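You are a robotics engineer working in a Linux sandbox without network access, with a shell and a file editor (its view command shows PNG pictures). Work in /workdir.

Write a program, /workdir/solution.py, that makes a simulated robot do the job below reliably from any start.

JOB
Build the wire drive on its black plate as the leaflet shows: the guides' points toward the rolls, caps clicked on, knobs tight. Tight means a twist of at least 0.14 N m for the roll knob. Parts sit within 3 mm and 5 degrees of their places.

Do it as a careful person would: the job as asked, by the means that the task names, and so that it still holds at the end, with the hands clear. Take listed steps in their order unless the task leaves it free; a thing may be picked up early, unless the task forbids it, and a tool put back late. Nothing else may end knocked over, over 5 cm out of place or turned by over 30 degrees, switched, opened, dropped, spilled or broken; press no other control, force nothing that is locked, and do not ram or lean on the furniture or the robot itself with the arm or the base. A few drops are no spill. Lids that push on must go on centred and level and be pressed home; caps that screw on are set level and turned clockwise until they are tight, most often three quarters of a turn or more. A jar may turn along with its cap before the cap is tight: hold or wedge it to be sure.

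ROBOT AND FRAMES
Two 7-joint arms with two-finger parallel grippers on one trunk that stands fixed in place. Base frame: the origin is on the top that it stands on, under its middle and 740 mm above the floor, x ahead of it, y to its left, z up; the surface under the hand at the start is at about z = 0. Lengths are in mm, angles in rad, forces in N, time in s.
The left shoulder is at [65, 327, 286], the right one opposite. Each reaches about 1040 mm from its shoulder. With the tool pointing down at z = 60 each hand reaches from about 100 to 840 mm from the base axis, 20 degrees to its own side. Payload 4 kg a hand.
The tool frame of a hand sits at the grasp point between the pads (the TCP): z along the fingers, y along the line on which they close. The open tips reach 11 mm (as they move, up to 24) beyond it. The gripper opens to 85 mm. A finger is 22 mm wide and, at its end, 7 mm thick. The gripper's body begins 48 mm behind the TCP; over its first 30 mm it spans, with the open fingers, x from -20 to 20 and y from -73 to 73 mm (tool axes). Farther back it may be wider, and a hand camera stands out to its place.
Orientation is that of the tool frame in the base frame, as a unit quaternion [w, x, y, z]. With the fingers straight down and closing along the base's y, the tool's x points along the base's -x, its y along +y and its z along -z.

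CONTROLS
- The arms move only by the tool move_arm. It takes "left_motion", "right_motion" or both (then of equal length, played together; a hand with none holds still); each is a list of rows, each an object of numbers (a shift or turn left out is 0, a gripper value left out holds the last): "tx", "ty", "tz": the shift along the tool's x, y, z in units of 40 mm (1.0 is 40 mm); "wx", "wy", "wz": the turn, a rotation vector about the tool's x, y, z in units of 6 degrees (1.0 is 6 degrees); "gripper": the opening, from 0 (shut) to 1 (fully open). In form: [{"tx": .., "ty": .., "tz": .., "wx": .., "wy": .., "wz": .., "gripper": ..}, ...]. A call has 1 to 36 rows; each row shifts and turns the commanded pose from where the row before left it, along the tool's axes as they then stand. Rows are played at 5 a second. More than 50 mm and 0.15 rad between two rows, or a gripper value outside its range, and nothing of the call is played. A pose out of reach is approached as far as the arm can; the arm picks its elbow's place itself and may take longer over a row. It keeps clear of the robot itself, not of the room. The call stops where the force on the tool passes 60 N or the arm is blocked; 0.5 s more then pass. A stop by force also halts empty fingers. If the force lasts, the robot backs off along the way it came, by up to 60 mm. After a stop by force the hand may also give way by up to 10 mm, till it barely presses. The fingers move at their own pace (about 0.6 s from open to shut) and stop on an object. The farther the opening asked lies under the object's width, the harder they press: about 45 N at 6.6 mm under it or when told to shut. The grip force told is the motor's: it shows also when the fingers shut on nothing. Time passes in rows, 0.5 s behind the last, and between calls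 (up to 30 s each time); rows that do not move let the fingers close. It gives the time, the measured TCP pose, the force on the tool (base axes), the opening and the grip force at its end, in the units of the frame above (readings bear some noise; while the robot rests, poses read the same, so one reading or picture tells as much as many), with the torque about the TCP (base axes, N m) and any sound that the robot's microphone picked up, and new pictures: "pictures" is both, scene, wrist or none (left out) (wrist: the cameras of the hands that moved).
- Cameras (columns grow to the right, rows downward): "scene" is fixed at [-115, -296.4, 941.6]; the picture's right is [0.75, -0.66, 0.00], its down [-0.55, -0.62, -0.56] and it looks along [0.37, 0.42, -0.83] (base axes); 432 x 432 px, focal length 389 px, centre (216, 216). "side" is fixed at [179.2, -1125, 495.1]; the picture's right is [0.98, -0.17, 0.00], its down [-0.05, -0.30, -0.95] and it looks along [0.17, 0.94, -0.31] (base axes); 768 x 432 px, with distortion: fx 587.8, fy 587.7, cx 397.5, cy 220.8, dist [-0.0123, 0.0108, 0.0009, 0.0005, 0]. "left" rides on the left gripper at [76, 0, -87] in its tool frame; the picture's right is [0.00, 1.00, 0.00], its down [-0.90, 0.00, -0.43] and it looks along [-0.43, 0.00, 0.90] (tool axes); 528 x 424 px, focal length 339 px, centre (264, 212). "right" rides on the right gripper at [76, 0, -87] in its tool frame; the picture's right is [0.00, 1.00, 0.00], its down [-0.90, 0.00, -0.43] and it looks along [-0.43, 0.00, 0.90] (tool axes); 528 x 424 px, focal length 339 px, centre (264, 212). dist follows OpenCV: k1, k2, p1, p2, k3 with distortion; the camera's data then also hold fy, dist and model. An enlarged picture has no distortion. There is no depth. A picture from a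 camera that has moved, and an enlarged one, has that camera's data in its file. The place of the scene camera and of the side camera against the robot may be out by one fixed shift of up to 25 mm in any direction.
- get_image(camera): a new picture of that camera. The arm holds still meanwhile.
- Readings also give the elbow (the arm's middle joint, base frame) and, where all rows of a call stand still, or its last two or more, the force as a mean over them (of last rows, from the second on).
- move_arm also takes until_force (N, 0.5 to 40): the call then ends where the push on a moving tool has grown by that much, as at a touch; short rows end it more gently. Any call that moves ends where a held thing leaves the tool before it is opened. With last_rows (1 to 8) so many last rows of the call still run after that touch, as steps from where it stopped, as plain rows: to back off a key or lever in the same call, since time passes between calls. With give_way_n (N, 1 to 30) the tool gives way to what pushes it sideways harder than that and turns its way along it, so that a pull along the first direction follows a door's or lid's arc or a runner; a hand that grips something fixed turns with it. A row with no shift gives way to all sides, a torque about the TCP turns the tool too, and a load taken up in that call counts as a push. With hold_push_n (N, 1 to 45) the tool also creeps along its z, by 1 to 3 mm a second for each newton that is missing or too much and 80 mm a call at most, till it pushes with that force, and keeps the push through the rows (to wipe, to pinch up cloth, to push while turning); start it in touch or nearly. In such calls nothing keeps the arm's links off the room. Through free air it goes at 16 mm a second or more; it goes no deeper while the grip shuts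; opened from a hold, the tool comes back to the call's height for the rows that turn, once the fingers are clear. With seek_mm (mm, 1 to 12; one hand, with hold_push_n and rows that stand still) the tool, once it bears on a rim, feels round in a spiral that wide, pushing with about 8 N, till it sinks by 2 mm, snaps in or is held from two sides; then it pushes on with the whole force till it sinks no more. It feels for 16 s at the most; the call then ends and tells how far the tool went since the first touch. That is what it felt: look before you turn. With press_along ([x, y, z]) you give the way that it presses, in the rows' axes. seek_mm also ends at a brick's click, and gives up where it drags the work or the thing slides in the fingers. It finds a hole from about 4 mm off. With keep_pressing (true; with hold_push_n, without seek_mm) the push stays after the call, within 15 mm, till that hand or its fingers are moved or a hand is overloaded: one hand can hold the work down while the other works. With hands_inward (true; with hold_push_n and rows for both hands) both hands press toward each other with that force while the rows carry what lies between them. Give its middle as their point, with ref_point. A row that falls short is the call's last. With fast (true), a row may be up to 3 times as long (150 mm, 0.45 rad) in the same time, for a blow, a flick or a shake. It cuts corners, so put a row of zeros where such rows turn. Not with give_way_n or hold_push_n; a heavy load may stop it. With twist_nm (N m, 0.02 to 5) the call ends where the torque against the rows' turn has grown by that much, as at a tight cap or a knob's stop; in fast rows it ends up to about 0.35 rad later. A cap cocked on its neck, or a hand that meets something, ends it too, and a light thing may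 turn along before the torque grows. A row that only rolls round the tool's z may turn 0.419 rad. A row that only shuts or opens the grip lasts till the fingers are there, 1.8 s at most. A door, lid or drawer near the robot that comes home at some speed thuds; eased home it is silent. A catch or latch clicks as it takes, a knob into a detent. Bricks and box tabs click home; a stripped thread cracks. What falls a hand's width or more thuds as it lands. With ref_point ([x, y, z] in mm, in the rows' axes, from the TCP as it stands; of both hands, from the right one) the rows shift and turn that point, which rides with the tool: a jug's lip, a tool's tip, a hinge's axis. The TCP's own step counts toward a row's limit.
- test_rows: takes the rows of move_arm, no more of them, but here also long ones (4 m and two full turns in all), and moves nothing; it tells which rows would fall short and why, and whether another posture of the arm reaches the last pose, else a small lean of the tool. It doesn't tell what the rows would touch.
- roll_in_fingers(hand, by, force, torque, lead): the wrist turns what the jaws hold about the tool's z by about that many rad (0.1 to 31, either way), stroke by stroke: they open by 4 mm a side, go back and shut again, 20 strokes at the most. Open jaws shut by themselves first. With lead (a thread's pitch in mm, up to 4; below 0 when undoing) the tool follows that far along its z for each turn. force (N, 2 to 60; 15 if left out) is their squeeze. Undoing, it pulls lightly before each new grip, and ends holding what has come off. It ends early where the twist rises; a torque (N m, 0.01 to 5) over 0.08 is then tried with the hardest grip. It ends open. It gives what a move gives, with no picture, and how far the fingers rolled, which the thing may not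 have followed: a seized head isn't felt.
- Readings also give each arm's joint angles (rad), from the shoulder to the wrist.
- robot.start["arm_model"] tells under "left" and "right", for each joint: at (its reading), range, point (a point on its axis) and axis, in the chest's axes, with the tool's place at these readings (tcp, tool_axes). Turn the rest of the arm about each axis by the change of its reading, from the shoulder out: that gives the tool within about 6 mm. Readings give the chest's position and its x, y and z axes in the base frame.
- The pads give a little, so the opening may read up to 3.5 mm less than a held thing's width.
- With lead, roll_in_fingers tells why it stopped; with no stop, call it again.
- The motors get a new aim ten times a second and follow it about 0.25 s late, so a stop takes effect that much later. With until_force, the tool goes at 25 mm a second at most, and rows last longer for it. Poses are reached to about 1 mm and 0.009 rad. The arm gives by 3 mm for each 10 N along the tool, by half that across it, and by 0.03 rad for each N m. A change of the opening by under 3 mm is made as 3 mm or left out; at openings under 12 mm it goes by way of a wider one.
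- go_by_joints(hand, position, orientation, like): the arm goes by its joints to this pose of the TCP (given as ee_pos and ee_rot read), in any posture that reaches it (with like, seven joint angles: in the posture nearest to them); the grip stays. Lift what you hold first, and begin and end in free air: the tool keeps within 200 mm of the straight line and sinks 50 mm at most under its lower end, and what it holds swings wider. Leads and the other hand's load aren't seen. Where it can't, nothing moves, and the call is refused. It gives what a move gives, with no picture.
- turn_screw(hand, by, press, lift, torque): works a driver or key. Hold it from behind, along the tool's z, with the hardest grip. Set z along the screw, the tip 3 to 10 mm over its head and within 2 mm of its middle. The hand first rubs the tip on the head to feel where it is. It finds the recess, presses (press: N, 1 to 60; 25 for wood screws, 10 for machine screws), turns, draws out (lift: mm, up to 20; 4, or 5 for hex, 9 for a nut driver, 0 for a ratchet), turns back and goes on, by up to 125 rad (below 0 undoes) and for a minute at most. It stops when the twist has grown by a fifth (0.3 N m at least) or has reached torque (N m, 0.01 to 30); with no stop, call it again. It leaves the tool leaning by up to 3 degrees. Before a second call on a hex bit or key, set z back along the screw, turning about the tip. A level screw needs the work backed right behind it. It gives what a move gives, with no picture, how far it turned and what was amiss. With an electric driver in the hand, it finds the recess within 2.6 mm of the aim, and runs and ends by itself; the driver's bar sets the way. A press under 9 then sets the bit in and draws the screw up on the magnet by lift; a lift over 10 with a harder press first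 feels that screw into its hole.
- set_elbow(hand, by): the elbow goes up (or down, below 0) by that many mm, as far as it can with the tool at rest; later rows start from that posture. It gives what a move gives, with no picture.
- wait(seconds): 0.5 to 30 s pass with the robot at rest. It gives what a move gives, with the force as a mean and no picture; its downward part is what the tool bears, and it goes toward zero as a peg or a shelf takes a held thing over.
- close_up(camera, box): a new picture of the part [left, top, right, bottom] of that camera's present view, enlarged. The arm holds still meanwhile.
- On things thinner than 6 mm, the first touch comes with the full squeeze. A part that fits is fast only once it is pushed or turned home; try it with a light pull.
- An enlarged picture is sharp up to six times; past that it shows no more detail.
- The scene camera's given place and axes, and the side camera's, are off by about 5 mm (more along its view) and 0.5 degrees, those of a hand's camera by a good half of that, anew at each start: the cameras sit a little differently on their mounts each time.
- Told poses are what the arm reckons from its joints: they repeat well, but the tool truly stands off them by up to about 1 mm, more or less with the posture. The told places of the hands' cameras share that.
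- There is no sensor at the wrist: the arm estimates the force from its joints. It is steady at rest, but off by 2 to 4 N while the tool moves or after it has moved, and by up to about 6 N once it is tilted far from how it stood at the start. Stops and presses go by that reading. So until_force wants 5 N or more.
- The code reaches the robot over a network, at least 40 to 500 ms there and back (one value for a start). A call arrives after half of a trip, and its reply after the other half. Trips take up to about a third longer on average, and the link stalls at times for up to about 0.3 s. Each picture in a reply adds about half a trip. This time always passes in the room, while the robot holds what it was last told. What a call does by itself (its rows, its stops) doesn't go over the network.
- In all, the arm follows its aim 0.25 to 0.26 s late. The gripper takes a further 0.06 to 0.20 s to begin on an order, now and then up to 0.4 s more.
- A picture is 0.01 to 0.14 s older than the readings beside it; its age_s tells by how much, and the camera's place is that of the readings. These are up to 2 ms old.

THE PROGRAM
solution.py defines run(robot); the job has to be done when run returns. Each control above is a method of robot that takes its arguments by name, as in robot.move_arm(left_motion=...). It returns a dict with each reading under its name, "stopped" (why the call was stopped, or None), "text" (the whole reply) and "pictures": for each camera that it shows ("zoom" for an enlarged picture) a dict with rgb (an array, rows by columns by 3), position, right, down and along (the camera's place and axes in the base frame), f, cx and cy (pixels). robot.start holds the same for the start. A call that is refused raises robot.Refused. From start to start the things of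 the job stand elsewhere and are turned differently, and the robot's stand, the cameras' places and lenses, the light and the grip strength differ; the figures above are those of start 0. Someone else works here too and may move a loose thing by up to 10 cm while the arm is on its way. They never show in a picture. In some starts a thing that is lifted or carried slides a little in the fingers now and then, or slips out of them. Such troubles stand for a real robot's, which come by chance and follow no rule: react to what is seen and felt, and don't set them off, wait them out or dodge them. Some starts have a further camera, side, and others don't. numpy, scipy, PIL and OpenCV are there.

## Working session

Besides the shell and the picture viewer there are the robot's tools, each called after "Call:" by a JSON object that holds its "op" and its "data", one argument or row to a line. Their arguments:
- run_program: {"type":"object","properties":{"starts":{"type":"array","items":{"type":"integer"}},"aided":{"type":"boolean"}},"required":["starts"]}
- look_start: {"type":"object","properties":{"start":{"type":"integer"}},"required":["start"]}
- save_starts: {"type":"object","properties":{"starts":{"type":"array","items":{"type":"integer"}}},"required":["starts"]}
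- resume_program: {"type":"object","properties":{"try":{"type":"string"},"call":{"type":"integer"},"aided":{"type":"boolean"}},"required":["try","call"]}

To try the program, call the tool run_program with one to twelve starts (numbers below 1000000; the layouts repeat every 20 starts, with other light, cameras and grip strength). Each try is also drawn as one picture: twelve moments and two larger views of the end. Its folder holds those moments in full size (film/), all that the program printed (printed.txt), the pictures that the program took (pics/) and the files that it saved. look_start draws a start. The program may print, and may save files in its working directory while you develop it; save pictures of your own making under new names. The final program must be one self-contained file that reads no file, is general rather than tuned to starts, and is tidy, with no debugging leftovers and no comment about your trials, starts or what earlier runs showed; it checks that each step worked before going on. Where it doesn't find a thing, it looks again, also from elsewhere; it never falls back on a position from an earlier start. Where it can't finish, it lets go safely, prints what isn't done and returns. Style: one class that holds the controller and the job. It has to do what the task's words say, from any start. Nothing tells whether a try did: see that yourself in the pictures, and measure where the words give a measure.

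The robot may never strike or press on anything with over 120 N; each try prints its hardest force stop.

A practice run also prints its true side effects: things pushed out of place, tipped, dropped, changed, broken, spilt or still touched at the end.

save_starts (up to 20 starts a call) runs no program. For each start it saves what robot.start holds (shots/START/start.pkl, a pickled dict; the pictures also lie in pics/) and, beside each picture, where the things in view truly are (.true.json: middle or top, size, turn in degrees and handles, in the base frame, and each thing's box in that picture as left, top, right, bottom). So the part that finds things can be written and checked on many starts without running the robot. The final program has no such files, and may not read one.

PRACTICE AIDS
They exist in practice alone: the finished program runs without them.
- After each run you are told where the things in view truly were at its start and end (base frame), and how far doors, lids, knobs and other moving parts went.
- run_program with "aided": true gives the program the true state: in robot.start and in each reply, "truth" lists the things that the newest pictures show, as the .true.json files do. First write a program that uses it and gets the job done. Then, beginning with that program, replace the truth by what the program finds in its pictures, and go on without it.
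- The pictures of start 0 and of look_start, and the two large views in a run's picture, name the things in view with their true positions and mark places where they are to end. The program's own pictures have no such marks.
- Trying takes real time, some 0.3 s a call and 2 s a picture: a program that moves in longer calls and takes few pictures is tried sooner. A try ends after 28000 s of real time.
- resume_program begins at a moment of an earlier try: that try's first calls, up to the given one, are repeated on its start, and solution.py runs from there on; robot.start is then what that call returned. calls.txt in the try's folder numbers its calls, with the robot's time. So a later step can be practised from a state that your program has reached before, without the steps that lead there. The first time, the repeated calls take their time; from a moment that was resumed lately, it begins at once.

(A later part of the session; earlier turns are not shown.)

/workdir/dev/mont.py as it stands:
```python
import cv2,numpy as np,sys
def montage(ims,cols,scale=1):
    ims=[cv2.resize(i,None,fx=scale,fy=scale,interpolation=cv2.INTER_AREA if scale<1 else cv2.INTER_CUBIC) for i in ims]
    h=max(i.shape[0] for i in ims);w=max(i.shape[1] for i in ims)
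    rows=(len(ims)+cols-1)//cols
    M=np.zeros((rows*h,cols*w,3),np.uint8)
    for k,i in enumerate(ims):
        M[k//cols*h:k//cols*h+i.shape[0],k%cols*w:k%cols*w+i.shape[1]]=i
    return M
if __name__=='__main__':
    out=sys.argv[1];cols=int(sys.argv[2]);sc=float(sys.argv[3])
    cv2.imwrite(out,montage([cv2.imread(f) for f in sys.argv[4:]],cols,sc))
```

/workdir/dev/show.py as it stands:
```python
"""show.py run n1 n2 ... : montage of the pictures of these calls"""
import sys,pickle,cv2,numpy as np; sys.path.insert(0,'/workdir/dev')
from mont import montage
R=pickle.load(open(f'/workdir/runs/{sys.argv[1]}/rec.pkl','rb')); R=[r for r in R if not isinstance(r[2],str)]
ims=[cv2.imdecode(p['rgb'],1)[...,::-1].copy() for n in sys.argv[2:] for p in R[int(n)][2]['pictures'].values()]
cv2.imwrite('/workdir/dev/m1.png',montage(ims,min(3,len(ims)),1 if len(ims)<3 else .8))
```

Call:
{"op": "run_program", "data": {
  "starts": [72,73,74,75,76,77,78,79,80,81,82,83]
}}

```text
start 72: the program ran to its end; ended at 1640 s after 817 calls; force stops 0; side effects: none; picture: runs/025_start72/film.png
truly, at the start (base frame, mm): drive gear middle [243.0, 56.0, 12.0], turned -127.0 degrees; roll gear middle [500.0, 318.0, 12.0], turned -88.0 degrees; grooved feed roll middle [261.0, -144.0, 7.0], turned -135.0 degrees; roll gear middle [274.0, 171.0, 12.0], turned -15.0 degrees; grooved feed roll middle [437.0, -289.0, 7.0], turned 114.0 degrees; roll gear middle [485.0, 82.0, 12.0], turned 65.0 degrees; plain feed roll middle [132.0, -237.0, 7.0], turned 87.0 degrees; roll gear middle [417.0, 174.0, 12.0], turned -123.0 degrees; plain feed roll middle [186.0, -392.0, 7.0], turned -126.0 degrees; inlet wire guide middle [533.0, 381.0, 21.0], turned -127.0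 degrees; middle wire guide middle [433.0, 255.0, 21.0], turned 93.0 degrees; outlet wire guide middle [409.0, 324.0, 21.0], turned 136.0 degrees; roll knob middle [308.0, -295.0, 14.0], turned -62.0 degrees; roll knob middle [342.0, -469.0, 14.0], turned -139.0 degrees; axle cap middle [587.0, -356.0, 8.0], turned 79.0 degrees; axle cap middle [374.0, -168.0, 8.0], turned 180.0 degrees
truly, at the end (base frame, mm): drive gear middle [342.0, -10.0, 62.0], turned -90.0 degrees; roll gear middle [415.0, -45.0, 62.0], turned -117.0 degrees; grooved feed roll middle [373.0, 25.0, 67.0], turned -106.0 degrees; roll gear middle [373.0, 25.0, 62.0], turned 0.0 degrees; grooved feed roll middle [373.0, -45.0, 67.0], turned -156.0 degrees; roll gear middle [414.0, 25.0, 62.0], turned 64.0 degrees; plain feed roll middle [414.0, 25.0, 67.0], turned 81.0 degrees; roll gear middle [373.0, -45.0, 62.0], turned -154.0 degrees; plain feed roll middle [415.0, -44.0, 67.0], turned -79.0 degrees; inlet wire guide middle [394.0, 63.0, 71.0], turned -90.0 degrees; middle wire guide middle [394.0, -10.0, 71.0], turned 90.0 degrees; outlet wire guide middle [394.0, -83.0, 71.0], turned 89.0 degrees; roll knob middle [308.0, -295.0, 14.0], turned -62.0 degrees; roll knob middle [342.0, -469.0, 14.0], turned -139.0 degrees; axle cap middle [415.0, -45.0, 82.0], turned 121.0 degrees; axle cap middle [403.0, -140.0, 14.0], turned -91.0 degrees
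Starting over with the right cap: the cap slipped out of the fingers.
Starting over with the drive gear's cap: the cap isn't where it was seen.
Starting over with the drive gear's cap: the cap isn't where it was seen.
Starting over with the drive gear's cap: the fingers missed the cap.
Starting over with the drive gear's cap: the fingers missed the cap.
Starting over with the drive gear's cap: the cap isn't where it was seen.
Starting over with the drive gear's cap: the cap isn't where it was seen.
Starting over with the drive gear's cap: the fingers missed the cap.
Starting over with the drive gear's cap: the fingers missed the cap.
Starting over with the drive gear's cap: the cap isn't where it was seen.
Starting over with the drive gear's cap: the cap isn't where it was seen.
Not fitted: drive gear's cap, left knob, right knob
calls 817 t 1639.6 cpu 62 troubles [' the cap slipped out of the fingers', ' the cap slipped out of the fingers', " the cap isn't where it was seen", " the cap isn't where it was seen", ' the fingers missed the cap', ' the fingers missed the cap', " the cap isn't where it was seen", " the cap isn't where it was seen"]

start 73: the program ran to its end; ended at 1068 s after 432 calls; force stops 0; side effects: none; picture: runs/025_start73/film.png
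truly, at the start (base frame, mm): drive gear middle [330.0, 348.0, 12.0], turned 87.0 degrees; roll gear middle [313.0, 501.0, 12.0], turned -98.0 degrees; grooved feed roll middle [279.0, -139.0, 7.0], turned -130.0 degrees; roll gear middle [547.0, 270.0, 12.0], turned 147.0 degrees; grooved feed roll middle [349.0, -143.0, 7.0], turned -87.0 degrees; roll gear middle [251.0, 26.0, 12.0], turned -62.0 degrees; plain feed roll middle [166.0, -252.0, 7.0], turned -149.0 degrees; roll gear middle [156.0, 91.0, 12.0], turned 146.0 degrees; plain feed roll middle [389.0, -245.0, 7.0], turned -119.0 degrees; inlet wire guide middle [458.0, 242.0, 21.0], turned -5.0 degrees; middle wire guide middle [401.0, 482.0, 21.0], turned -69.0 degrees; outlet wire guide middle [272.0, 232.0, 21.0], turned 123.0 degrees; roll knob middle [449.0, -57.0, 14.0], turned 92.0 degrees; roll knob middle [487.0, -206.0, 14.0], turned -71.0 degrees; axle cap middle [127.0, -74.0, 8.0], turned -70.0 degrees; axle cap middle [254.0, -39.0, 8.0], turned 78.0 degrees
truly, at the end (base frame, mm): drive gear middle [342.0, 90.0, 62.0], turned 90.0 degrees; roll gear middle [374.0, 55.0, 62.0], turned -122.0 degrees; grooved feed roll middle [373.0, 124.0, 67.0], turned -100.0 degrees; roll gear middle [414.0, 125.0, 62.0], turned 147.0 degrees; grooved feed roll middle [374.0, 56.0, 67.0], turned -87.0 degrees; roll gear middle [373.0, 125.0, 62.0], turned -31.0 degrees; plain feed roll middle [415.0, 55.0, 67.0], turned -150.0 degrees; roll gear middle [415.0, 55.0, 62.0], turned 162.0 degrees; plain feed roll middle [414.0, 125.0, 67.0], turned -119.0 degrees; inlet wire guide middle [394.0, 163.0, 71.0], turned -90.0 degrees; middle wire guide middle [394.0, 90.0, 71.0], turned -90.0 degrees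; outlet wire guide middle [394.0, 17.0, 71.0], turned 90.0 degrees; roll knob middle [373.0, 125.0, 88.0], turned 96.0 degrees; roll knob middle [373.0, 55.0, 88.0], turned -23.0 degrees; axle cap middle [414.0, 55.0, 82.0], turned -25.0 degrees; axle cap middle [414.0, 125.0, 82.0], turned 62.0 degrees
Starting over with the drive gear: the fingers missed the drive gear.
calls 432 t 1067.9 cpu 29 troubles [' the fingers missed the drive gear']

start 74: the program ran to its end; ended at 1174 s after 441 calls; force stops 0; side effects: none; picture: runs/025_start74/film.png
truly, at the start (base frame, mm): drive gear middle [342.0, 186.0, 12.0], turned 32.0 degrees; roll gear middle [242.0, 59.0, 12.0], turned -133.0 degrees; grooved feed roll middle [116.0, -230.0, 7.0], turned 51.0 degrees; roll gear middle [107.0, 7.0, 12.0], turned 72.0 degrees; grooved feed roll middle [147.0, -146.0, 7.0], turned 112.0 degrees; roll gear middle [206.0, 245.0, 12.0], turned 98.0 degrees; plain feed roll middle [355.0, -400.0, 7.0], turned 62.0 degrees; roll gear middle [338.0, 94.0, 12.0], turned 164.0 degrees; plain feed roll middle [283.0, -370.0, 7.0], turned 151.0 degrees; inlet wire guide middle [374.0, 324.0, 21.0], turned 131.0 degrees; middle wire guide middle [27.0, 106.0, 21.0], turned -33.0 degrees; outlet wire guide middle [255.0, 160.0, 21.0], turned 84.0 degrees; roll knob middle [252.0, -254.0, 14.0], turned -129.0 degrees; roll knob middle [183.0, -236.0, 14.0], turned 28.0 degrees; axle cap middle [469.0, -401.0, 8.0], turned 134.0 degrees; axle cap middle [302.0, -254.0, 8.0], turned -179.0 degrees
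truly, at the end (base frame, mm): drive gear middle [242.0, -110.0, 62.0], turned -1.0 degrees; roll gear middle [273.0, -145.0, 62.0], turned -164.0 degrees; grooved feed roll middle [273.0, -145.0, 67.0], turned 50.0 degrees; roll gear middle [315.0, -145.0, 62.0], turned 73.0 degrees; grooved feed roll middle [273.0, -75.0, 67.0], turned 172.0 degrees; roll gear middle [314.0, -75.0, 62.0], turned 97.0 degrees; plain feed roll middle [314.0, -75.0, 67.0], turned 58.0 degrees; roll gear middle [273.0, -75.0, 62.0], turned -121.0 degrees; plain feed roll middle [315.0, -145.0, 67.0], turned -178.0 degrees; inlet wire guide middle [294.0, -37.0, 71.0], turned -90.0 degrees; middle wire guide middle [294.0, -110.0, 71.0], turned -90.0 degrees; outlet wire guide middle [294.0, -183.0, 71.0], turned 90.0 degrees; roll knob middle [274.0, -75.0, 88.0], turned -129.0 degrees; roll knob middle [274.0, -145.0, 88.0], turned 29.0 degrees; axle cap middle [315.0, -75.0, 82.0], turned 134.0 degrees; axle cap middle [242.0, -110.0, 82.0], turned -179.0 degrees
calls 441 t 1174.0 cpu 30 troubles []

start 75: the program ran to its end; ended at 1240 s after 449 calls; force stops 0; side effects: none; picture: runs/025_start75/film.png
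truly, at the start (base frame, mm): drive gear middle [559.0, 266.0, 12.0], turned 29.0 degrees; roll gear middle [251.0, 96.0, 12.0], turned -49.0 degrees; grooved feed roll middle [261.0, -215.0, 7.0], turned -36.0 degrees; roll gear middle [437.0, 423.0, 12.0], turned -89.0 degrees; grooved feed roll middle [189.0, -299.0, 7.0], turned -97.0 degrees; roll gear middle [220.0, 427.0, 12.0], turned 53.0 degrees; plain feed roll middle [187.0, -61.0, 7.0], turned -17.0 degrees; roll gear middle [232.0, 16.0, 12.0], turned 163.0 degrees; plain feed roll middle [377.0, -213.0, 7.0], turned -40.0 degrees; inlet wire guide middle [381.0, 171.0, 21.0], turned 58.0 degrees; middle wire guide middle [307.0, 160.0, 21.0], turned 114.0 degrees; outlet wire guide middle [337.0, 238.0, 21.0], turned 161.0 degrees; roll knob middle [197.0, -196.0, 14.0], turned -162.0 degrees; roll knob middle [482.0, -265.0, 14.0], turned -99.0 degrees; axle cap middle [213.0, -425.0, 8.0], turned -34.0 degrees; axle cap middle [352.0, -355.0, 8.0], turned -37.0 degrees
truly, at the end (base frame, mm): drive gear middle [342.0, -10.0, 62.0], turned 0.0 degrees; roll gear middle [373.0, -45.0, 62.0], turned 27.0 degrees; grooved feed roll middle [374.0, 26.0, 67.0], turned -4.0 degrees; roll gear middle [414.0, 25.0, 62.0], turned -44.0 degrees; grooved feed roll middle [373.0, -45.0, 67.0], turned -82.0 degrees; roll gear middle [414.0, -45.0, 62.0], turned 9.0 degrees; plain feed roll middle [414.0, -46.0, 67.0], turned -18.0 degrees; roll gear middle [374.0, 25.0, 62.0], turned 164.0 degrees; plain feed roll middle [414.0, 24.0, 67.0], turned -42.0 degrees; inlet wire guide middle [394.0, 63.0, 71.0], turned -90.0 degrees; middle wire guide middle [394.0, -10.0, 71.0], turned -90.0 degrees; outlet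 wire guide middle [394.0, -83.0, 71.0], turned 90.0 degrees; roll knob middle [373.0, 25.0, 88.0], turned -158.0 degrees; roll knob middle [373.0, -45.0, 88.0], turned -53.0 degrees; axle cap middle [342.0, -10.0, 82.0], turned -47.0 degrees; axle cap middle [414.0, -45.0, 82.0], turned -40.0 degrees
Starting over with the inlet guide: the inlet guide slipped out of the fingers.
calls 449 t 1239.4 cpu 38 troubles [' the inlet guide slipped out of the fingers', ' the inlet guide slipped out of the fingers']

start 76: the program ran to its end; ended at 1270 s after 450 calls; force stops 0; side effects: none; picture: runs/025_start76/film.png
truly, at the start (base frame, mm): drive gear middle [542.0, 196.0, 12.0], turned 145.0 degrees; roll gear middle [410.0, 218.0, 12.0], turned 42.0 degrees; grooved feed roll middle [130.0, -144.0, 7.0], turned -120.0 degrees; roll gear middle [186.0, 47.0, 12.0], turned 163.0 degrees; grooved feed roll middle [271.0, -306.0, 7.0], turned 15.0 degrees; roll gear middle [486.0, 297.0, 12.0], turned 84.0 degrees; plain feed roll middle [214.0, -121.0, 7.0], turned -175.0 degrees; roll gear middle [346.0, 387.0, 12.0], turned -98.0 degrees; plain feed roll middle [420.0, -247.0, 7.0], turned -85.0 degrees; inlet wire guide middle [280.0, 421.0, 21.0], turned 49.0 degrees; middle wire guide middle [372.0, 316.0, 21.0], turned 56.0 degrees; outlet wire guide middle [609.0, 295.0, 21.0], turned 18.0 degrees; roll knob middle [491.0, -200.0, 14.0], turned 142.0 degrees; roll knob middle [486.0, -119.0, 14.0], turned -49.0 degrees; axle cap middle [269.0, -201.0, 8.0], turned -54.0 degrees; axle cap middle [220.0, -376.0, 8.0], turned 134.0 degrees
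truly, at the end (base frame, mm): drive gear middle [342.0, -10.0, 62.0], turned -177.0 degrees; roll gear middle [373.0, -45.0, 62.0], turned 72.0 degrees; grooved feed roll middle [373.0, 25.0, 67.0], turned -73.0 degrees; roll gear middle [373.0, 25.0, 62.0], turned 161.0 degrees; grooved feed roll middle [373.0, -45.0, 66.0], turned 2.0 degrees; roll gear middle [415.0, 25.0, 62.0], turned 135.0 degrees; plain feed roll middle [415.0, 25.0, 67.0], turned -175.0 degrees; roll gear middle [414.0, -45.0, 62.0], turned -99.0 degrees; plain feed roll middle [414.0, -45.0, 67.0], turned -11.0 degrees; inlet wire guide middle [394.0, 63.0, 71.0], turned -90.0 degrees; middle wire guide middle [394.0, -10.0, 71.0], turned 90.0 degrees; outlet wire guide middle [394.0, -83.0, 71.0], turned 90.0 degrees; roll knob middle [373.0, 25.0, 88.0], turned 171.0 degrees; roll knob middle [373.0, -45.0, 88.0], turned -48.0 degrees; axle cap middle [414.0, -45.0, 82.0], turned 9.0 degrees; axle cap middle [342.0, -10.0, 82.0], turned 134.0 degrees
Starting over with the left knob: the fingers missed the knob.
calls 450 t 1269.8 cpu 30 troubles [' the fingers missed the knob']

start 77: the program ran to its end; ended at 1160 s after 453 calls; force stops 0; side effects: none; picture: runs/025_start77/film.png
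truly, at the start (base frame, mm): drive gear middle [143.0, 166.0, 12.0], turned 69.0 degrees; roll gear middle [409.0, 38.0, 12.0], turned -170.0 degrees; grooved feed roll middle [191.0, -187.0, 7.0], turned 166.0 degrees; roll gear middle [156.0, 326.0, 12.0], turned 62.0 degrees; grooved feed roll middle [133.0, 17.0, 7.0], turned -111.0 degrees; roll gear middle [370.0, 295.0, 12.0], turned -46.0 degrees; plain feed roll middle [157.0, -448.0, 7.0], turned 103.0 degrees; roll gear middle [345.0, 207.0, 12.0], turned 91.0 degrees; plain feed roll middle [136.0, -117.0, 7.0], turned -28.0 degrees; inlet wire guide middle [251.0, 245.0, 21.0], turned 87.0 degrees; middle wire guide middle [184.0, 92.0, 21.0], turned 69.0 degrees; outlet wire guide middle [291.0, 376.0, 21.0], turned 8.0 degrees; roll knob middle [476.0, -296.0, 14.0], turned 17.0 degrees; roll knob middle [393.0, -76.0, 14.0], turned 169.0 degrees; axle cap middle [261.0, -237.0, 8.0], turned 83.0 degrees; axle cap middle [333.0, -473.0, 8.0], turned 74.0 degrees
truly, at the end (base frame, mm): drive gear middle [242.0, -10.0, 62.0], turned 90.0 degrees; roll gear middle [273.0, -45.0, 62.0], turned 149.0 degrees; grooved feed roll middle [274.0, 26.0, 67.0], turned -148.0 degrees; roll gear middle [314.0, -45.0, 62.0], turned 77.0 degrees; grooved feed roll middle [273.0, -45.0, 67.0], turned -111.0 degrees; roll gear middle [315.0, 25.0, 62.0], turned -76.0 degrees; plain feed roll middle [314.0, -45.0, 67.0], turned 164.0 degrees; roll gear middle [273.0, 25.0, 62.0], turned 136.0 degrees; plain feed roll middle [315.0, 26.0, 67.0], turned 4.0 degrees; inlet wire guide middle [294.0, 63.0, 71.0], turned -90.0 degrees; middle wire guide middle [294.0, -10.0, 71.0], turned -90.0 degrees; outlet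 wire guide middle [294.0, -83.0, 71.0], turned 91.0 degrees; roll knob middle [273.0, -45.0, 88.0], turned 65.0 degrees; roll knob middle [273.0, 25.0, 88.0], turned 170.0 degrees; axle cap middle [314.0, 25.0, 82.0], turned 99.0 degrees; axle cap middle [314.0, -45.0, 82.0], turned 104.0 degrees
calls 453 t 1159.9 cpu 26 troubles []

start 78: the program ran to its end; ended at 1298 s after 483 calls; force stops 0; side effects: none; picture: runs/025_start78/film.png
truly, at the start (base frame, mm): drive gear middle [334.0, 112.0, 12.0], turned -137.0 degrees; roll gear middle [396.0, 357.0, 12.0], turned -160.0 degrees; grooved feed roll middle [486.0, -150.0, 7.0], turned 38.0 degrees; roll gear middle [127.0, 85.0, 12.0], turned 0.0 degrees; grooved feed roll middle [154.0, -268.0, 7.0], turned -141.0 degrees; roll gear middle [284.0, 225.0, 12.0], turned -175.0 degrees; plain feed roll middle [199.0, -111.0, 7.0], turned -174.0 degrees; roll gear middle [137.0, 224.0, 12.0], turned 122.0 degrees; plain feed roll middle [397.0, -486.0, 7.0], turned 51.0 degrees; inlet wire guide middle [450.0, 54.0, 21.0], turned -95.0 degrees; middle wire guide middle [483.0, 143.0, 21.0], turned 172.0 degrees; outlet wire guide middle [493.0, -80.0, 21.0], turned 118.0 degrees; roll knob middle [352.0, -297.0, 14.0], turned -113.0 degrees; roll knob middle [148.0, -402.0, 14.0], turned -23.0 degrees; axle cap middle [174.0, -181.0, 8.0], turned -60.0 degrees; axle cap middle [423.0, -334.0, 8.0], turned 96.0 degrees
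truly, at the end (base frame, mm): drive gear middle [342.0, -110.0, 62.0], turned -92.0 degrees; roll gear middle [415.0, -145.0, 62.0], turned 177.0 degrees; grooved feed roll middle [374.0, -144.0, 67.0], turned 50.0 degrees; roll gear middle [373.0, -75.0, 62.0], turned 16.0 degrees; grooved feed roll middle [373.0, -75.0, 67.0], turned 156.0 degrees; roll gear middle [414.0, -75.0, 62.0], turned -179.0 degrees; plain feed roll middle [415.0, -76.0, 67.0], turned -175.0 degrees; roll gear middle [374.0, -145.0, 62.0], turned 107.0 degrees; plain feed roll middle [415.0, -145.0, 67.0], turned 160.0 degrees; inlet wire guide middle [394.0, -37.0, 71.0], turned -90.0 degrees; middle wire guide middle [394.0, -110.0, 71.0], turned -90.0 degrees; outlet wire guide middle [394.0, -183.0, 71.0], turned 89.0 degrees; roll knob middle [373.0, -75.0, 88.0], turned -109.0 degrees; roll knob middle [373.0, -145.0, 88.0], turned -6.0 degrees; axle cap middle [342.0, -110.0, 82.0], turned -47.0 degrees; axle cap middle [414.0, -145.0, 82.0], turned 96.0 degrees
Starting over with the drive gear's cap: the cap isn't where it was seen.
calls 483 t 1297.9 cpu 35 troubles [" the cap isn't where it was seen"]

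start 79: the program ran to its end; ended at 1107 s after 433 calls; force stops 0; side effects: none; picture: runs/025_start79/film.png
truly, at the start (base frame, mm): drive gear middle [376.0, 248.0, 12.0], turned -107.0 degrees; roll gear middle [221.0, 244.0, 12.0], turned -43.0 degrees; grooved feed roll middle [155.0, -129.0, 7.0], turned -33.0 degrees; roll gear middle [253.0, 80.0, 12.0], turned -80.0 degrees; grooved feed roll middle [242.0, -539.0, 7.0], turned 40.0 degrees; roll gear middle [338.0, 64.0, 12.0], turned 85.0 degrees; plain feed roll middle [224.0, -323.0, 7.0], turned 118.0 degrees; roll gear middle [124.0, 89.0, 12.0], turned 40.0 degrees; plain feed roll middle [81.0, -82.0, 7.0], turned 124.0 degrees; inlet wire guide middle [133.0, 11.0, 21.0], turned -5.0 degrees; middle wire guide middle [270.0, 129.0, 21.0], turned 5.0 degrees; outlet wire guide middle [99.0, 188.0, 21.0], turned 80.0 degrees; roll knob middle [154.0, -387.0, 14.0], turned -43.0 degrees; roll knob middle [478.0, -416.0, 14.0], turned -38.0 degrees; axle cap middle [104.0, -204.0, 8.0], turned 25.0 degrees; axle cap middle [302.0, -409.0, 8.0], turned -2.0 degrees
truly, at the end (base frame, mm): drive gear middle [242.0, -110.0, 62.0], turned -90.0 degrees; roll gear middle [314.0, -145.0, 62.0], turned -43.0 degrees; grooved feed roll middle [273.0, -74.0, 67.0], turned -33.0 degrees; roll gear middle [273.0, -75.0, 62.0], turned -79.0 degrees; grooved feed roll middle [273.0, -144.0, 67.0], turned 115.0 degrees; roll gear middle [273.0, -145.0, 62.0], turned 130.0 degrees; plain feed roll middle [315.0, -145.0, 67.0], turned 118.0 degrees; roll gear middle [315.0, -74.0, 62.0], turned 39.0 degrees; plain feed roll middle [315.0, -74.0, 67.0], turned 80.0 degrees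; inlet wire guide middle [294.0, -37.0, 71.0], turned -90.0 degrees; middle wire guide middle [294.0, -110.0, 71.0], turned 90.0 degrees; outlet wire guide middle [294.0, -183.0, 71.0], turned 90.0 degrees; roll knob middle [274.0, -145.0, 88.0], turned -71.0 degrees; roll knob middle [274.0, -75.0, 88.0], turned -36.0 degrees; axle cap middle [315.0, -145.0, 82.0], turned 11.0 degrees; axle cap middle [242.0, -110.0, 82.0], turned -3.0 degrees
Starting over with the back right gear: the fingers missed the roll gear.
calls 433 t 1106.8 cpu 29 troubles [' the fingers missed the roll gear']

start 80: the program ran to its end; ended at 1111 s after 402 calls; force stops 0; side effects: none; picture: runs/025_start80/film.png
truly, at the start (base frame, mm): drive gear middle [203.0, 44.0, 12.0], turned 70.0 degrees; roll gear middle [382.0, 409.0, 12.0], turned -43.0 degrees; grooved feed roll middle [422.0, -119.0, 7.0], turned 32.0 degrees; roll gear middle [280.0, 545.0, 12.0], turned 132.0 degrees; grooved feed roll middle [114.0, -76.0, 7.0], turned -138.0 degrees; roll gear middle [153.0, 138.0, 12.0], turned 49.0 degrees; plain feed roll middle [552.0, -204.0, 7.0], turned 137.0 degrees; roll gear middle [456.0, 219.0, 12.0], turned 84.0 degrees; plain feed roll middle [139.0, -216.0, 7.0], turned 78.0 degrees; inlet wire guide middle [276.0, 319.0, 21.0], turned 89.0 degrees; middle wire guide middle [555.0, 386.0, 21.0], turned 71.0 degrees; outlet wire guide middle [229.0, 142.0, 21.0], turned -172.0 degrees; roll knob middle [290.0, -129.0, 14.0], turned -48.0 degrees; roll knob middle [410.0, -314.0, 14.0], turned 60.0 degrees; axle cap middle [353.0, -86.0, 8.0], turned -173.0 degrees; axle cap middle [189.0, -41.0, 8.0], turned -24.0 degrees
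truly, at the end (base frame, mm): drive gear middle [342.0, 90.0, 62.0], turned 90.0 degrees; roll gear middle [373.0, 125.0, 62.0], turned -44.0 degrees; grooved feed roll middle [373.0, 125.0, 67.0], turned 31.0 degrees; roll gear middle [374.0, 55.0, 62.0], turned 132.0 degrees; grooved feed roll middle [374.0, 55.0, 67.0], turned -63.0 degrees; roll gear middle [415.0, 55.0, 62.0], turned 95.0 degrees; plain feed roll middle [415.0, 125.0, 67.0], turned 136.0 degrees; roll gear middle [415.0, 125.0, 62.0], turned 143.0 degrees; plain feed roll middle [415.0, 55.0, 67.0], turned 124.0 degrees; inlet wire guide middle [394.0, 163.0, 71.0], turned -90.0 degrees; middle wire guide middle [394.0, 90.0, 71.0], turned 90.0 degrees; outlet wire guide middle [394.0, 17.0, 71.0], turned 90.0 degrees; roll knob middle [373.0, 55.0, 88.0], turned -45.0 degrees; roll knob middle [373.0, 125.0, 88.0], turned 62.0 degrees; axle cap middle [414.0, 55.0, 82.0], turned -173.0 degrees; axle cap middle [342.0, 90.0, 82.0], turned -9.0 degrees
calls 402 t 1111.1 cpu 24 troubles []

start 81: the program ran to its end; ended at 1239 s after 465 calls; force stops 0; side effects: none; picture: runs/025_start81/film.png
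truly, at the start (base frame, mm): drive gear middle [375.0, 172.0, 12.0], turned -26.0 degrees; roll gear middle [156.0, 290.0, 12.0], turned 38.0 degrees; grooved feed roll middle [198.0, -280.0, 7.0], turned -40.0 degrees; roll gear middle [577.0, 263.0, 12.0], turned -74.0 degrees; grooved feed roll middle [460.0, -233.0, 7.0], turned -88.0 degrees; roll gear middle [468.0, 144.0, 12.0], turned -50.0 degrees; plain feed roll middle [510.0, -411.0, 7.0], turned -88.0 degrees; roll gear middle [165.0, -40.0, 12.0], turned -22.0 degrees; plain feed roll middle [394.0, -241.0, 7.0], turned -178.0 degrees; inlet wire guide middle [220.0, 402.0, 21.0], turned 166.0 degrees; middle wire guide middle [376.0, 397.0, 21.0], turned 77.0 degrees; outlet wire guide middle [267.0, 315.0, 21.0], turned 142.0 degrees; roll knob middle [264.0, 112.0, 14.0], turned 26.0 degrees; roll knob middle [461.0, 71.0, 14.0], turned 100.0 degrees; axle cap middle [303.0, -244.0, 8.0], turned -55.0 degrees; axle cap middle [301.0, -189.0, 8.0], turned -151.0 degrees
truly, at the end (base frame, mm): drive gear middle [342.0, -10.0, 62.0], turned 0.0 degrees; roll gear middle [414.0, -45.0, 62.0], turned 60.0 degrees; grooved feed roll middle [373.0, -44.0, 67.0], turned 20.0 degrees; roll gear middle [414.0, 25.0, 62.0], turned -119.0 degrees; grooved feed roll middle [373.0, 25.0, 67.0], turned -89.0 degrees; roll gear middle [373.0, -45.0, 62.0], turned -81.0 degrees; plain feed roll middle [414.0, -45.0, 67.0], turned -89.0 degrees; roll gear middle [373.0, 25.0, 62.0], turned 7.0 degrees; plain feed roll middle [414.0, 25.0, 67.0], turned -178.0 degrees; inlet wire guide middle [394.0, 63.0, 71.0], turned -91.0 degrees; middle wire guide middle [394.0, -10.0, 71.0], turned 90.0 degrees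; outlet wire guide middle [394.0, -82.0, 71.0], turned 90.0 degrees; roll knob middle [373.0, 25.0, 88.0], turned 30.0 degrees; roll knob middle [374.0, -45.0, 88.0], turned 103.0 degrees; axle cap middle [342.0, -10.0, 82.0], turned -55.0 degrees; axle cap middle [415.0, -45.0, 82.0], turned -121.0 degrees
Starting over with the back right gear: the roll gear slipped out of the fingers.
Starting over with the back right gear: the roll gear slipped out of the fingers.
calls 465 t 1238.4 cpu 29 troubles [' the roll gear slipped out of the fingers', ' the roll gear slipped out of the fingers', ' the roll gear slipped out of the fingers']

start 82: the program ran to its end; ended at 1403 s after 547 calls; force stops 0; side effects: none; picture: runs/025_start82/film.png
truly, at the start (base frame, mm): drive gear middle [502.0, 17.0, 12.0], turned -125.0 degrees; roll gear middle [166.0, -52.0, 12.0], turned 129.0 degrees; grooved feed roll middle [284.0, -251.0, 7.0], turned -17.0 degrees; roll gear middle [360.0, 258.0, 12.0], turned 102.0 degrees; grooved feed roll middle [204.0, -322.0, 7.0], turned 21.0 degrees; roll gear middle [330.0, 162.0, 12.0], turned -95.0 degrees; plain feed roll middle [514.0, -134.0, 7.0], turned -179.0 degrees; roll gear middle [510.0, 110.0, 12.0], turned 133.0 degrees; plain feed roll middle [515.0, -389.0, 7.0], turned -53.0 degrees; inlet wire guide middle [562.0, 312.0, 21.0], turned -78.0 degrees; middle wire guide middle [430.0, 93.0, 21.0], turned -171.0 degrees; outlet wire guide middle [282.0, -13.0, 21.0], turned -154.0 degrees; roll knob middle [253.0, -74.0, 14.0], turned -142.0 degrees; roll knob middle [268.0, -318.0, 14.0], turned 89.0 degrees; axle cap middle [220.0, -174.0, 8.0], turned -23.0 degrees; axle cap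 middle [249.0, -388.0, 8.0], turned 108.0 degrees
truly, at the end (base frame, mm): drive gear middle [342.0, -109.0, 62.0], turned -90.0 degrees; roll gear middle [414.0, -145.0, 62.0], turned 129.0 degrees; grooved feed roll middle [373.0, -75.0, 67.0], turned -18.0 degrees; roll gear middle [414.0, -75.0, 62.0], turned 103.0 degrees; grooved feed roll middle [373.0, -145.0, 67.0], turned 115.0 degrees; roll gear middle [373.0, -145.0, 62.0], turned -121.0 degrees; plain feed roll middle [415.0, -75.0, 67.0], turned -179.0 degrees; roll gear middle [373.0, -75.0, 62.0], turned 149.0 degrees; plain feed roll middle [414.0, -145.0, 67.0], turned 21.0 degrees; inlet wire guide middle [394.0, -37.0, 71.0], turned -90.0 degrees; middle wire guide middle [394.0, -110.0, 71.0], turned -90.0 degrees; outlet wire guide middle [394.0, -183.0, 71.0], turned 90.0 degrees; roll knob middle [374.0, -75.0, 88.0], turned -139.0 degrees; roll knob middle [374.0, -145.0, 88.0], turned 44.0 degrees; axle cap middle [415.0, -75.0, 82.0], turned -24.0 degrees; axle cap middle [342.0, -110.0, 82.0], turned 94.0 degrees
Starting over with the drive gear: the drive gear slipped out of the fingers.
Starting over with the right grooved roll: the grooved roll slipped out of the fingers.
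Starting over with the right grooved roll: the grooved roll slipped out of the fingers.
calls 547 t 1403.0 cpu 46 troubles [' the drive gear slipped out of the fingers', ' the drive gear slipped out of the fingers', ' the grooved roll slipped out of the fingers', ' the grooved roll slipped out of the fingers', ' the grooved roll slipped out of the fingers']

start 83: the program ran to its end; ended at 1101 s after 425 calls; force stops 0; side effects: none; picture: runs/025_start83/film.png
truly, at the start (base frame, mm): drive gear middle [282.0, 386.0, 12.0], turned -28.0 degrees; roll gear middle [127.0, 84.0, 12.0], turned -65.0 degrees; grooved feed roll middle [187.0, -85.0, 7.0], turned 138.0 degrees; roll gear middle [282.0, 293.0, 12.0], turned 175.0 degrees; grooved feed roll middle [305.0, -238.0, 7.0], turned -121.0 degrees; roll gear middle [400.0, 399.0, 12.0], turned 40.0 degrees; plain feed roll middle [396.0, -207.0, 7.0], turned 164.0 degrees; roll gear middle [289.0, 528.0, 12.0], turned 120.0 degrees; plain feed roll middle [292.0, -72.0, 7.0], turned -167.0 degrees; inlet wire guide middle [168.0, 235.0, 21.0], turned -52.0 degrees; middle wire guide middle [471.0, 511.0, 21.0], turned 92.0 degrees; outlet wire guide middle [571.0, 435.0, 21.0], turned -35.0 degrees; roll knob middle [546.0, -245.0, 14.0], turned -124.0 degrees; roll knob middle [141.0, -160.0, 14.0], turned 86.0 degrees; axle cap middle [399.0, -43.0, 8.0], turned 24.0 degrees; axle cap middle [302.0, -172.0, 8.0], turned 129.0 degrees
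truly, at the end (base frame, mm): drive gear middle [292.0, 90.0, 62.0], turned 0.0 degrees; roll gear middle [365.0, 126.0, 62.0], turned -65.0 degrees; grooved feed roll middle [323.0, 126.0, 67.0], turned -177.0 degrees; roll gear middle [365.0, 56.0, 62.0], turned 175.0 degrees; grooved feed roll middle [324.0, 55.0, 67.0], turned -134.0 degrees; roll gear middle [323.0, 125.0, 62.0], turned 28.0 degrees; plain feed roll middle [365.0, 56.0, 67.0], turned 164.0 degrees; roll gear middle [324.0, 55.0, 62.0], turned 119.0 degrees; plain feed roll middle [365.0, 126.0, 67.0], turned -152.0 degrees; inlet wire guide middle [344.0, 163.0, 71.0], turned -90.0 degrees; middle wire guide middle [344.0, 90.0, 71.0], turned 90.0 degrees; outlet wire guide middle [344.0, 17.0, 71.0], turned 90.0 degrees; roll knob middle [323.0, 125.0, 88.0], turned -121.0 degrees; roll knob middle [323.0, 55.0, 88.0], turned 136.0 degrees; axle cap middle [292.0, 90.0, 82.0], turned 38.0 degrees; axle cap middle [364.0, 125.0, 82.0], turned 130.0 degrees
calls 425 t 1101.3 cpu 28 troubles []
```

```bash
cd /workdir && n=$(grep -n '!! the cap slipped' runs/025_start72/log.txt | head -1 | cut -d: -f1); sed -n "$((n-22)),$((n+8))p" runs/025_start72/log.txt | cut -c1-150; sed -n "$n,\$p" runs/025_start72/log.txt | grep "PICK\|fit_edges cap\|!!\|close_up" | cut -c1-140 | sed -n 10,50p
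```

```text
 336  607.6 INSTALL right cap
 336  607.6   PICK cap G(28.7,<cap [ 374.5 -168.3]>,left,P(374.5,-168.3,27.3,y90.0,l0.0),27,37)
 336  607.6     TRAVEL P(374.5,-168.3,97.3,y90.0,l0.0)
 337  610.2       > move l 9  [374.1 -168.5 96.8] F [0.3 0.9 -0.2] w 34.4 j 0.9 0.9 -0.1 1.2 0.1 1.1 0.5 
 337  610.2     INSPECT <cap [ 374.5 -168.3]>
 338  610.2       > get_image
 339  610.2       > close_up
 339  610.2       fit_edges cap [ 374.43 -168.34   -0.18    0.      0.      0.  ] d [-0.02 -0.09 -0.18  0.    0.    0.  ] share 1.00
 339  610.2       = True
 339  610.2     TRAVEL P(374.4,-168.3,97.3,y90.0,l0.0)
 340  612.5       > move l 3  [374.1 -168.5 96.9] F [0.3 0.9 -0.2] w 34.4 j 0.9 0.9 -0.1 1.2 0.1 1.1 0.5 
 340  612.5     FORGET <cap [ 374.4 -168.3]>
 341  613.9     > move l 3  [374.6 -168.0 57.8] F [-1.2 0.4 -0.1] w 34.4 j 0.9 0.9 -0.1 1.3 0.1 1.0 0.5 
 342  616.2     > move l 3 {'until_force': 12} [374.9 -168.9 27.3] F [-0.2 0.1 -0.1] w 34.4 j 0.9 1.0 -0.1 1.3 0.1 0.9 0.5 
 343  617.6     > move l 1  [374.8 -168.9 27.2] F [-0.2 0.0 -0.1] w 26.8 j 0.9 1.0 -0.1 1.3 0.1 0.9 0.5 
 344  619.1     > move l 4  [374.1 -168.1 97.8] F [-0.5 -0.3 0.2] w 26.8 j 1.0 0.9 -0.1 1.2 0.1 1.1 0.5 
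 344  619.1     = H(cap,[-0.48  0.   27.2 ],l-0.2,t-90.0,w26.8)
 344  619.1   FIT right cap
 344  619.1     LINE_UP right cap
 344  619.1       TRAVEL P(414.3,-45.6,135.2,y89.9,l-0.2)
 345  621.0         > move l 9  [412.4 -53.0 164.9] F [-0.1 0.2 0.5] w 0.0 j 0.7 0.6 -0.1 1.5 0.1 1.1 0.7 {'stopped': 'stopped in row 6 (left hand): t
 346  622.3       > move l 1  [412.6 -53.3 164.7] F [-0.1 -0.1 0.1] w 34.8 j 0.7 0.6 -0.1 1.4 0.1 1.1 0.7 
 346  622.3       !! the cap slipped out of the fingers
 346  622.3     !! the cap slipped out of the fingers
 346  622.3   RECOVER
 347  623.7     > move l 3  [412.6 -53.3 164.7] F [-0.2 -0.1 0.1] w 34.8 j 0.7 0.6 -0.1 1.4 0.1 1.1 0.7 
 347  623.7     LOOK_ROUND
 347  623.7       TRAVEL P(412.4,-23.7,229.1,y90.0,l25.0)
 348  625.8         > move l 7  [412.4 -23.1 229.5] F [-1.3 0.9 -0.9] w 34.8 j 0.3 0.4 -0.4 1.8 -0.3 0.8 1.1 
 349  625.8       > get_image
 349  625.8   PICK cap G(27.3,<cap [ 587.7 -355.7]>,right,P(587.7,-355.7,27.3,y-300.0,l0.0),27,37)
 374  676.7       > close_up
 374  676.7       fit_edges cap [ 378.61 -142.51   -0.02    0.      0.      0.  ] d [ 0.17 -0.3  -0.02  0.    0.    0.  ] share 0.49
 374  676.7     !! the cap isn't where it was seen
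 444  835.7   PICK cap G(24.9,<cap [ 382.2 -145.6]>,left,P(382.2,-145.6,27.3,y90.0,l0.0),27,37)
 449  843.5       > close_up
 449  843.5       fit_edges cap [ 382.73 -141.16   -0.01    0.      0.      0.  ] d [ 0.01  0.04 -0.01  0.    0.    0.  ] share 0.38
 449  843.5     !! the cap isn't where it was seen
 513  988.5   PICK cap G(25.8,<cap [ 384.5 -138.1]>,right,P(384.5,-138.1,27.3,y-270.0,l0.0),27,37)
 518 1002.9       > close_up
 518 1002.9       fit_edges cap [ 388.56 -144.1     0.      0.      0.      0.  ] d [-0.15  0.17  0.    0.    0.    0.  ] share 0.64
 524 1013.0     !! the fingers missed the cap
 527 1016.7   PICK cap G(28.0,<cap [ 390.  -140.6]>,right,P(390.0,-140.6,27.3,y-270.0,l0.0),27,37)
 530 1019.6       > close_up
 530 1019.6       fit_edges cap [ 393.99 -141.43   -0.      0.      0.      0.  ] d [ 0.08  0.31 -0.    0.    0.    0.  ] share 0.62
 536 1029.8     !! the fingers missed the cap
 539 1033.5   PICK cap G(28.0,<cap [ 393.2 -140.2]>,right,P(393.2,-140.2,27.3,y-270.0,l0.0),27,37)
 542 1036.4       > close_up
 542 1036.4       fit_edges cap [ 397.11 -139.11   -0.      0.      0.      0.  ] d [ 0.29 -0.18 -0.    0.    0.    0.  ] share 0.54
 542 1036.4     !! the cap isn't where it was seen
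 619 1206.1   PICK cap G(21.0,<cap [ 396.6 -134.2]>,right,P(396.6,-134.2,27.3,y-270.0,l0.0),27,37)
 624 1220.6       > close_up
 624 1220.6       fit_edges cap [ 397.55 -139.92    0.      0.      0.      0.  ] d [-0.16 -0.14  0.    0.    0.    0.  ] share 0.54
 624 1220.6     !! the cap isn't where it was seen
 701 1390.8   PICK cap G(21.4,<cap [ 396.5 -134.9]>,right,P(396.5,-134.9,27.3,y-270.0,l0.0),27,37)
 706 1405.5       > close_up
 706 1405.5       fit_edges cap [ 397.79 -139.04    0.01    0.      0.      0.  ] d [-0.19  0.16  0.01  0.    0.    0.  ] share 0.62
 712 1415.5     !! the fingers missed the cap
 715 1419.2   PICK cap G(28.0,<cap [ 398.  -140.1]>,right,P(398.0,-140.1,27.3,y-270.0,l0.0),27,37)
 718 1422.2       > close_up
 718 1422.2       fit_edges cap [ 402.58 -140.94   -0.01    0.      0.      0.  ] d [ 0.03  0.12 -0.01  0.    0.    0.  ] share 0.65
 724 1432.1     !! the fingers missed the cap
 727 1435.8   PICK cap G(28.0,<cap [ 402.7 -140.6]>,right,P(402.7,-140.6,27.3,y-270.0,l0.0),27,37)
 730 1438.6       > close_up
 730 1438.6       fit_edges cap [ 404.02 -137.46   -0.02    0.      0.      0.  ] d [ 0.01 -0.09 -0.02  0.    0.    0.  ] share 0.51
 730 1438.6     !! the cap isn't where it was seen
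 807 1608.3   PICK cap G(21.9,<cap [ 405.8 -134.8]>,right,P(405.8,-134.8,27.3,y-270.0,l0.0),27,37)
 812 1622.9       > close_up
 812 1622.9       fit_edges cap [ 404.48 -139.15    0.02    0.      0.      0.  ] d [-0.07  0.32  0.02  0.    0.    0.  ] share 0.53
 812 1622.9     !! the cap isn't where it was seen
```

```bash
cd /workdir && python3 dev/show.py 025_start72 349 373 374 449 518 530
```

```text
(no output)
```

View /workdir/dev/m1.png

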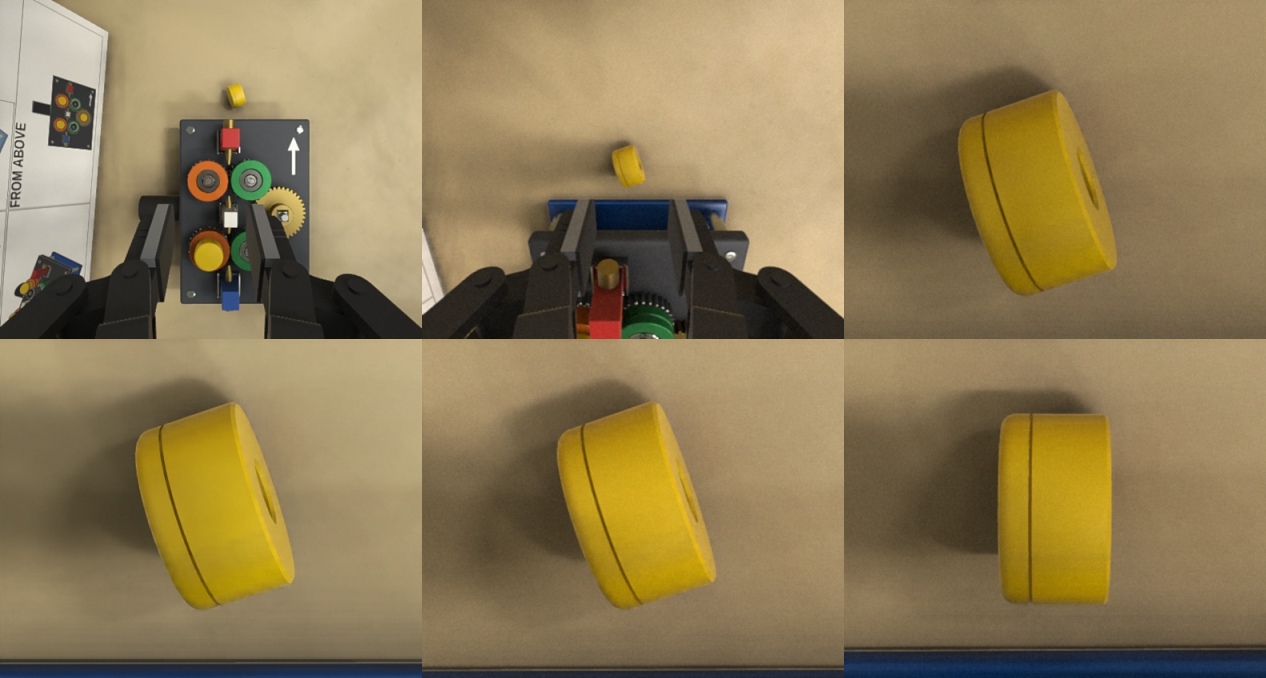

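```bash
cd /workdir && cat dev/slips.py; python3 dev/slips.py 2>&1 | cut -c1-200 | tail -50
```

```text
import re,glob,numpy as np
for fn in sorted(glob.glob('/workdir/runs/0*/log.txt')):
    L=open(fn).read().split('\n'); plate=None; last=None
    for i,l in enumerate(L):
        m=re.search(r'= \[\[ *([-\d.]+) +([-\d.]+) +50\.',l)
        if m: plate=np.array([float(m[1]),float(m[2])])
        m=re.search(r'> move (\w) (\d+) .*?\[([-\d.]+) ([-\d.]+) ([-\d.]+)\] F',l)
        if m:
            p=np.array([float(m[k]) for k in(3,4,5)])
            if "until_force': 12" in l: last=(p,float(l.split()[1]))
            if 'held thing left' in l or 'the hel' in l:
                name=[x for x in L[:i] if 'PICK' in x][-1].split('PICK ')[1].split(' G(')[0]
                print(fn.split('/')[3],name,'moved',(p-last[0]).round(),'dt',round(float(l.split()[1])-last[1],1),'from plate edge',(abs(p[:2]-plate)-[71,101]).max().round())
013_start1 roll gear right P(468.4,145.0,36.2,y-165.0,l0.0) 21.80 <roll gear [468.4 145. ]> moved [-1. -0. 72.] dt 2.5 from plate edge 53.0
015_start11 roll gear moved [ 1. -1. 69.] dt 2.0 from plate edge 344.0
015_start14 plain roll moved [-0.  1. 70.] dt 2.9 from plate edge 158.0
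016_start9 plain roll moved [182.  72.  78.] dt 224.3 from plate edge -32.0
017_start9 plain roll moved [213.  32.  79.] dt 63.0 from plate edge -33.0
018_start18 drive gear moved [-1.  0. 70.] dt 2.6 from plate edge 122.0
018_start18 middle guide moved [ -29. -127.  113.] dt 5.5 from plate edge 26.0
018_start20 roll gear moved [ 0.  0. 69.] dt 2.2 from plate edge 217.0
018_start23 roll gear moved [ 0.  1. 71.] dt 2.0 from plate edge 102.0
018_start29 roll gear moved [ 0. -0. 70.] dt 2.6 from plate edge 164.0
018_start29 grooved roll moved [-1.  0. 71.] dt 3.2 from plate edge 189.0
018_start34 inlet guide moved [ -14. -259.   98.] dt 8.2 from plate edge 73.0
018_start35 roll gear moved [ 1. -0. 71.] dt 2.3 from plate edge 331.0
018_start35 plain roll moved [-0. -0. 70.] dt 3.0 from plate edge 103.0
018_start39 roll gear moved [-0. -0. 70.] dt 2.8 from plate edge 72.0
018_start39 grooved roll moved [ 1. -0. 70.] dt 3.4 from plate edge 50.0
019_start29 plain roll moved [ -1. 115.  82.] dt 4.7 from plate edge 158.0
019_start47 roll gear moved [ 0. -0. 70.] dt 2.4 from plate edge 65.0
019_start53 plain roll moved [-1. -0. 70.] dt 3.5 from plate edge 243.0
021_start1 middle guide moved [  53. -100.  114.] dt 4.9 from plate edge 229.0
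022_start2 plain roll moved [-1. -1. 71.] dt 2.4 from plate edge 68.0
023_start2 plain roll moved [-0. -0. 70.] dt 3.0 from plate edge 67.0
023_start2 knob moved [ 2. -5. 79.] dt 2.4 from plate edge -61.0
024_start62 plain roll moved [-15.  85.  81.] dt 4.1 from plate edge 92.0
024_start68 grooved roll moved [-0. -0. 71.] dt 2.6 from plate edge 282.0
024_start71 roll gear moved [-1.  1. 70.] dt 2.8 from plate edge 286.0
025_start72 cap moved [ 38. 116. 138.] dt 4.8 from plate edge -34.0
025_start75 inlet guide moved [ 12. -61.  93.] dt 6.5 from plate edge 18.0
025_start81 roll gear moved [-1. -0. 70.] dt 2.9 from plate edge 148.0
025_start81 roll gear moved [118. -82.  84.] dt 4.4 from plate edge 87.0
025_start82 drive gear moved [-54. -42.  98.] dt 4.3 from plate edge 2.0
025_start82 grooved roll moved [-1.  1. 69.] dt 3.2 from plate edge 110.0
025_start82 grooved roll moved [68. 61. 84.] dt 5.1 from plate edge 54.0
```

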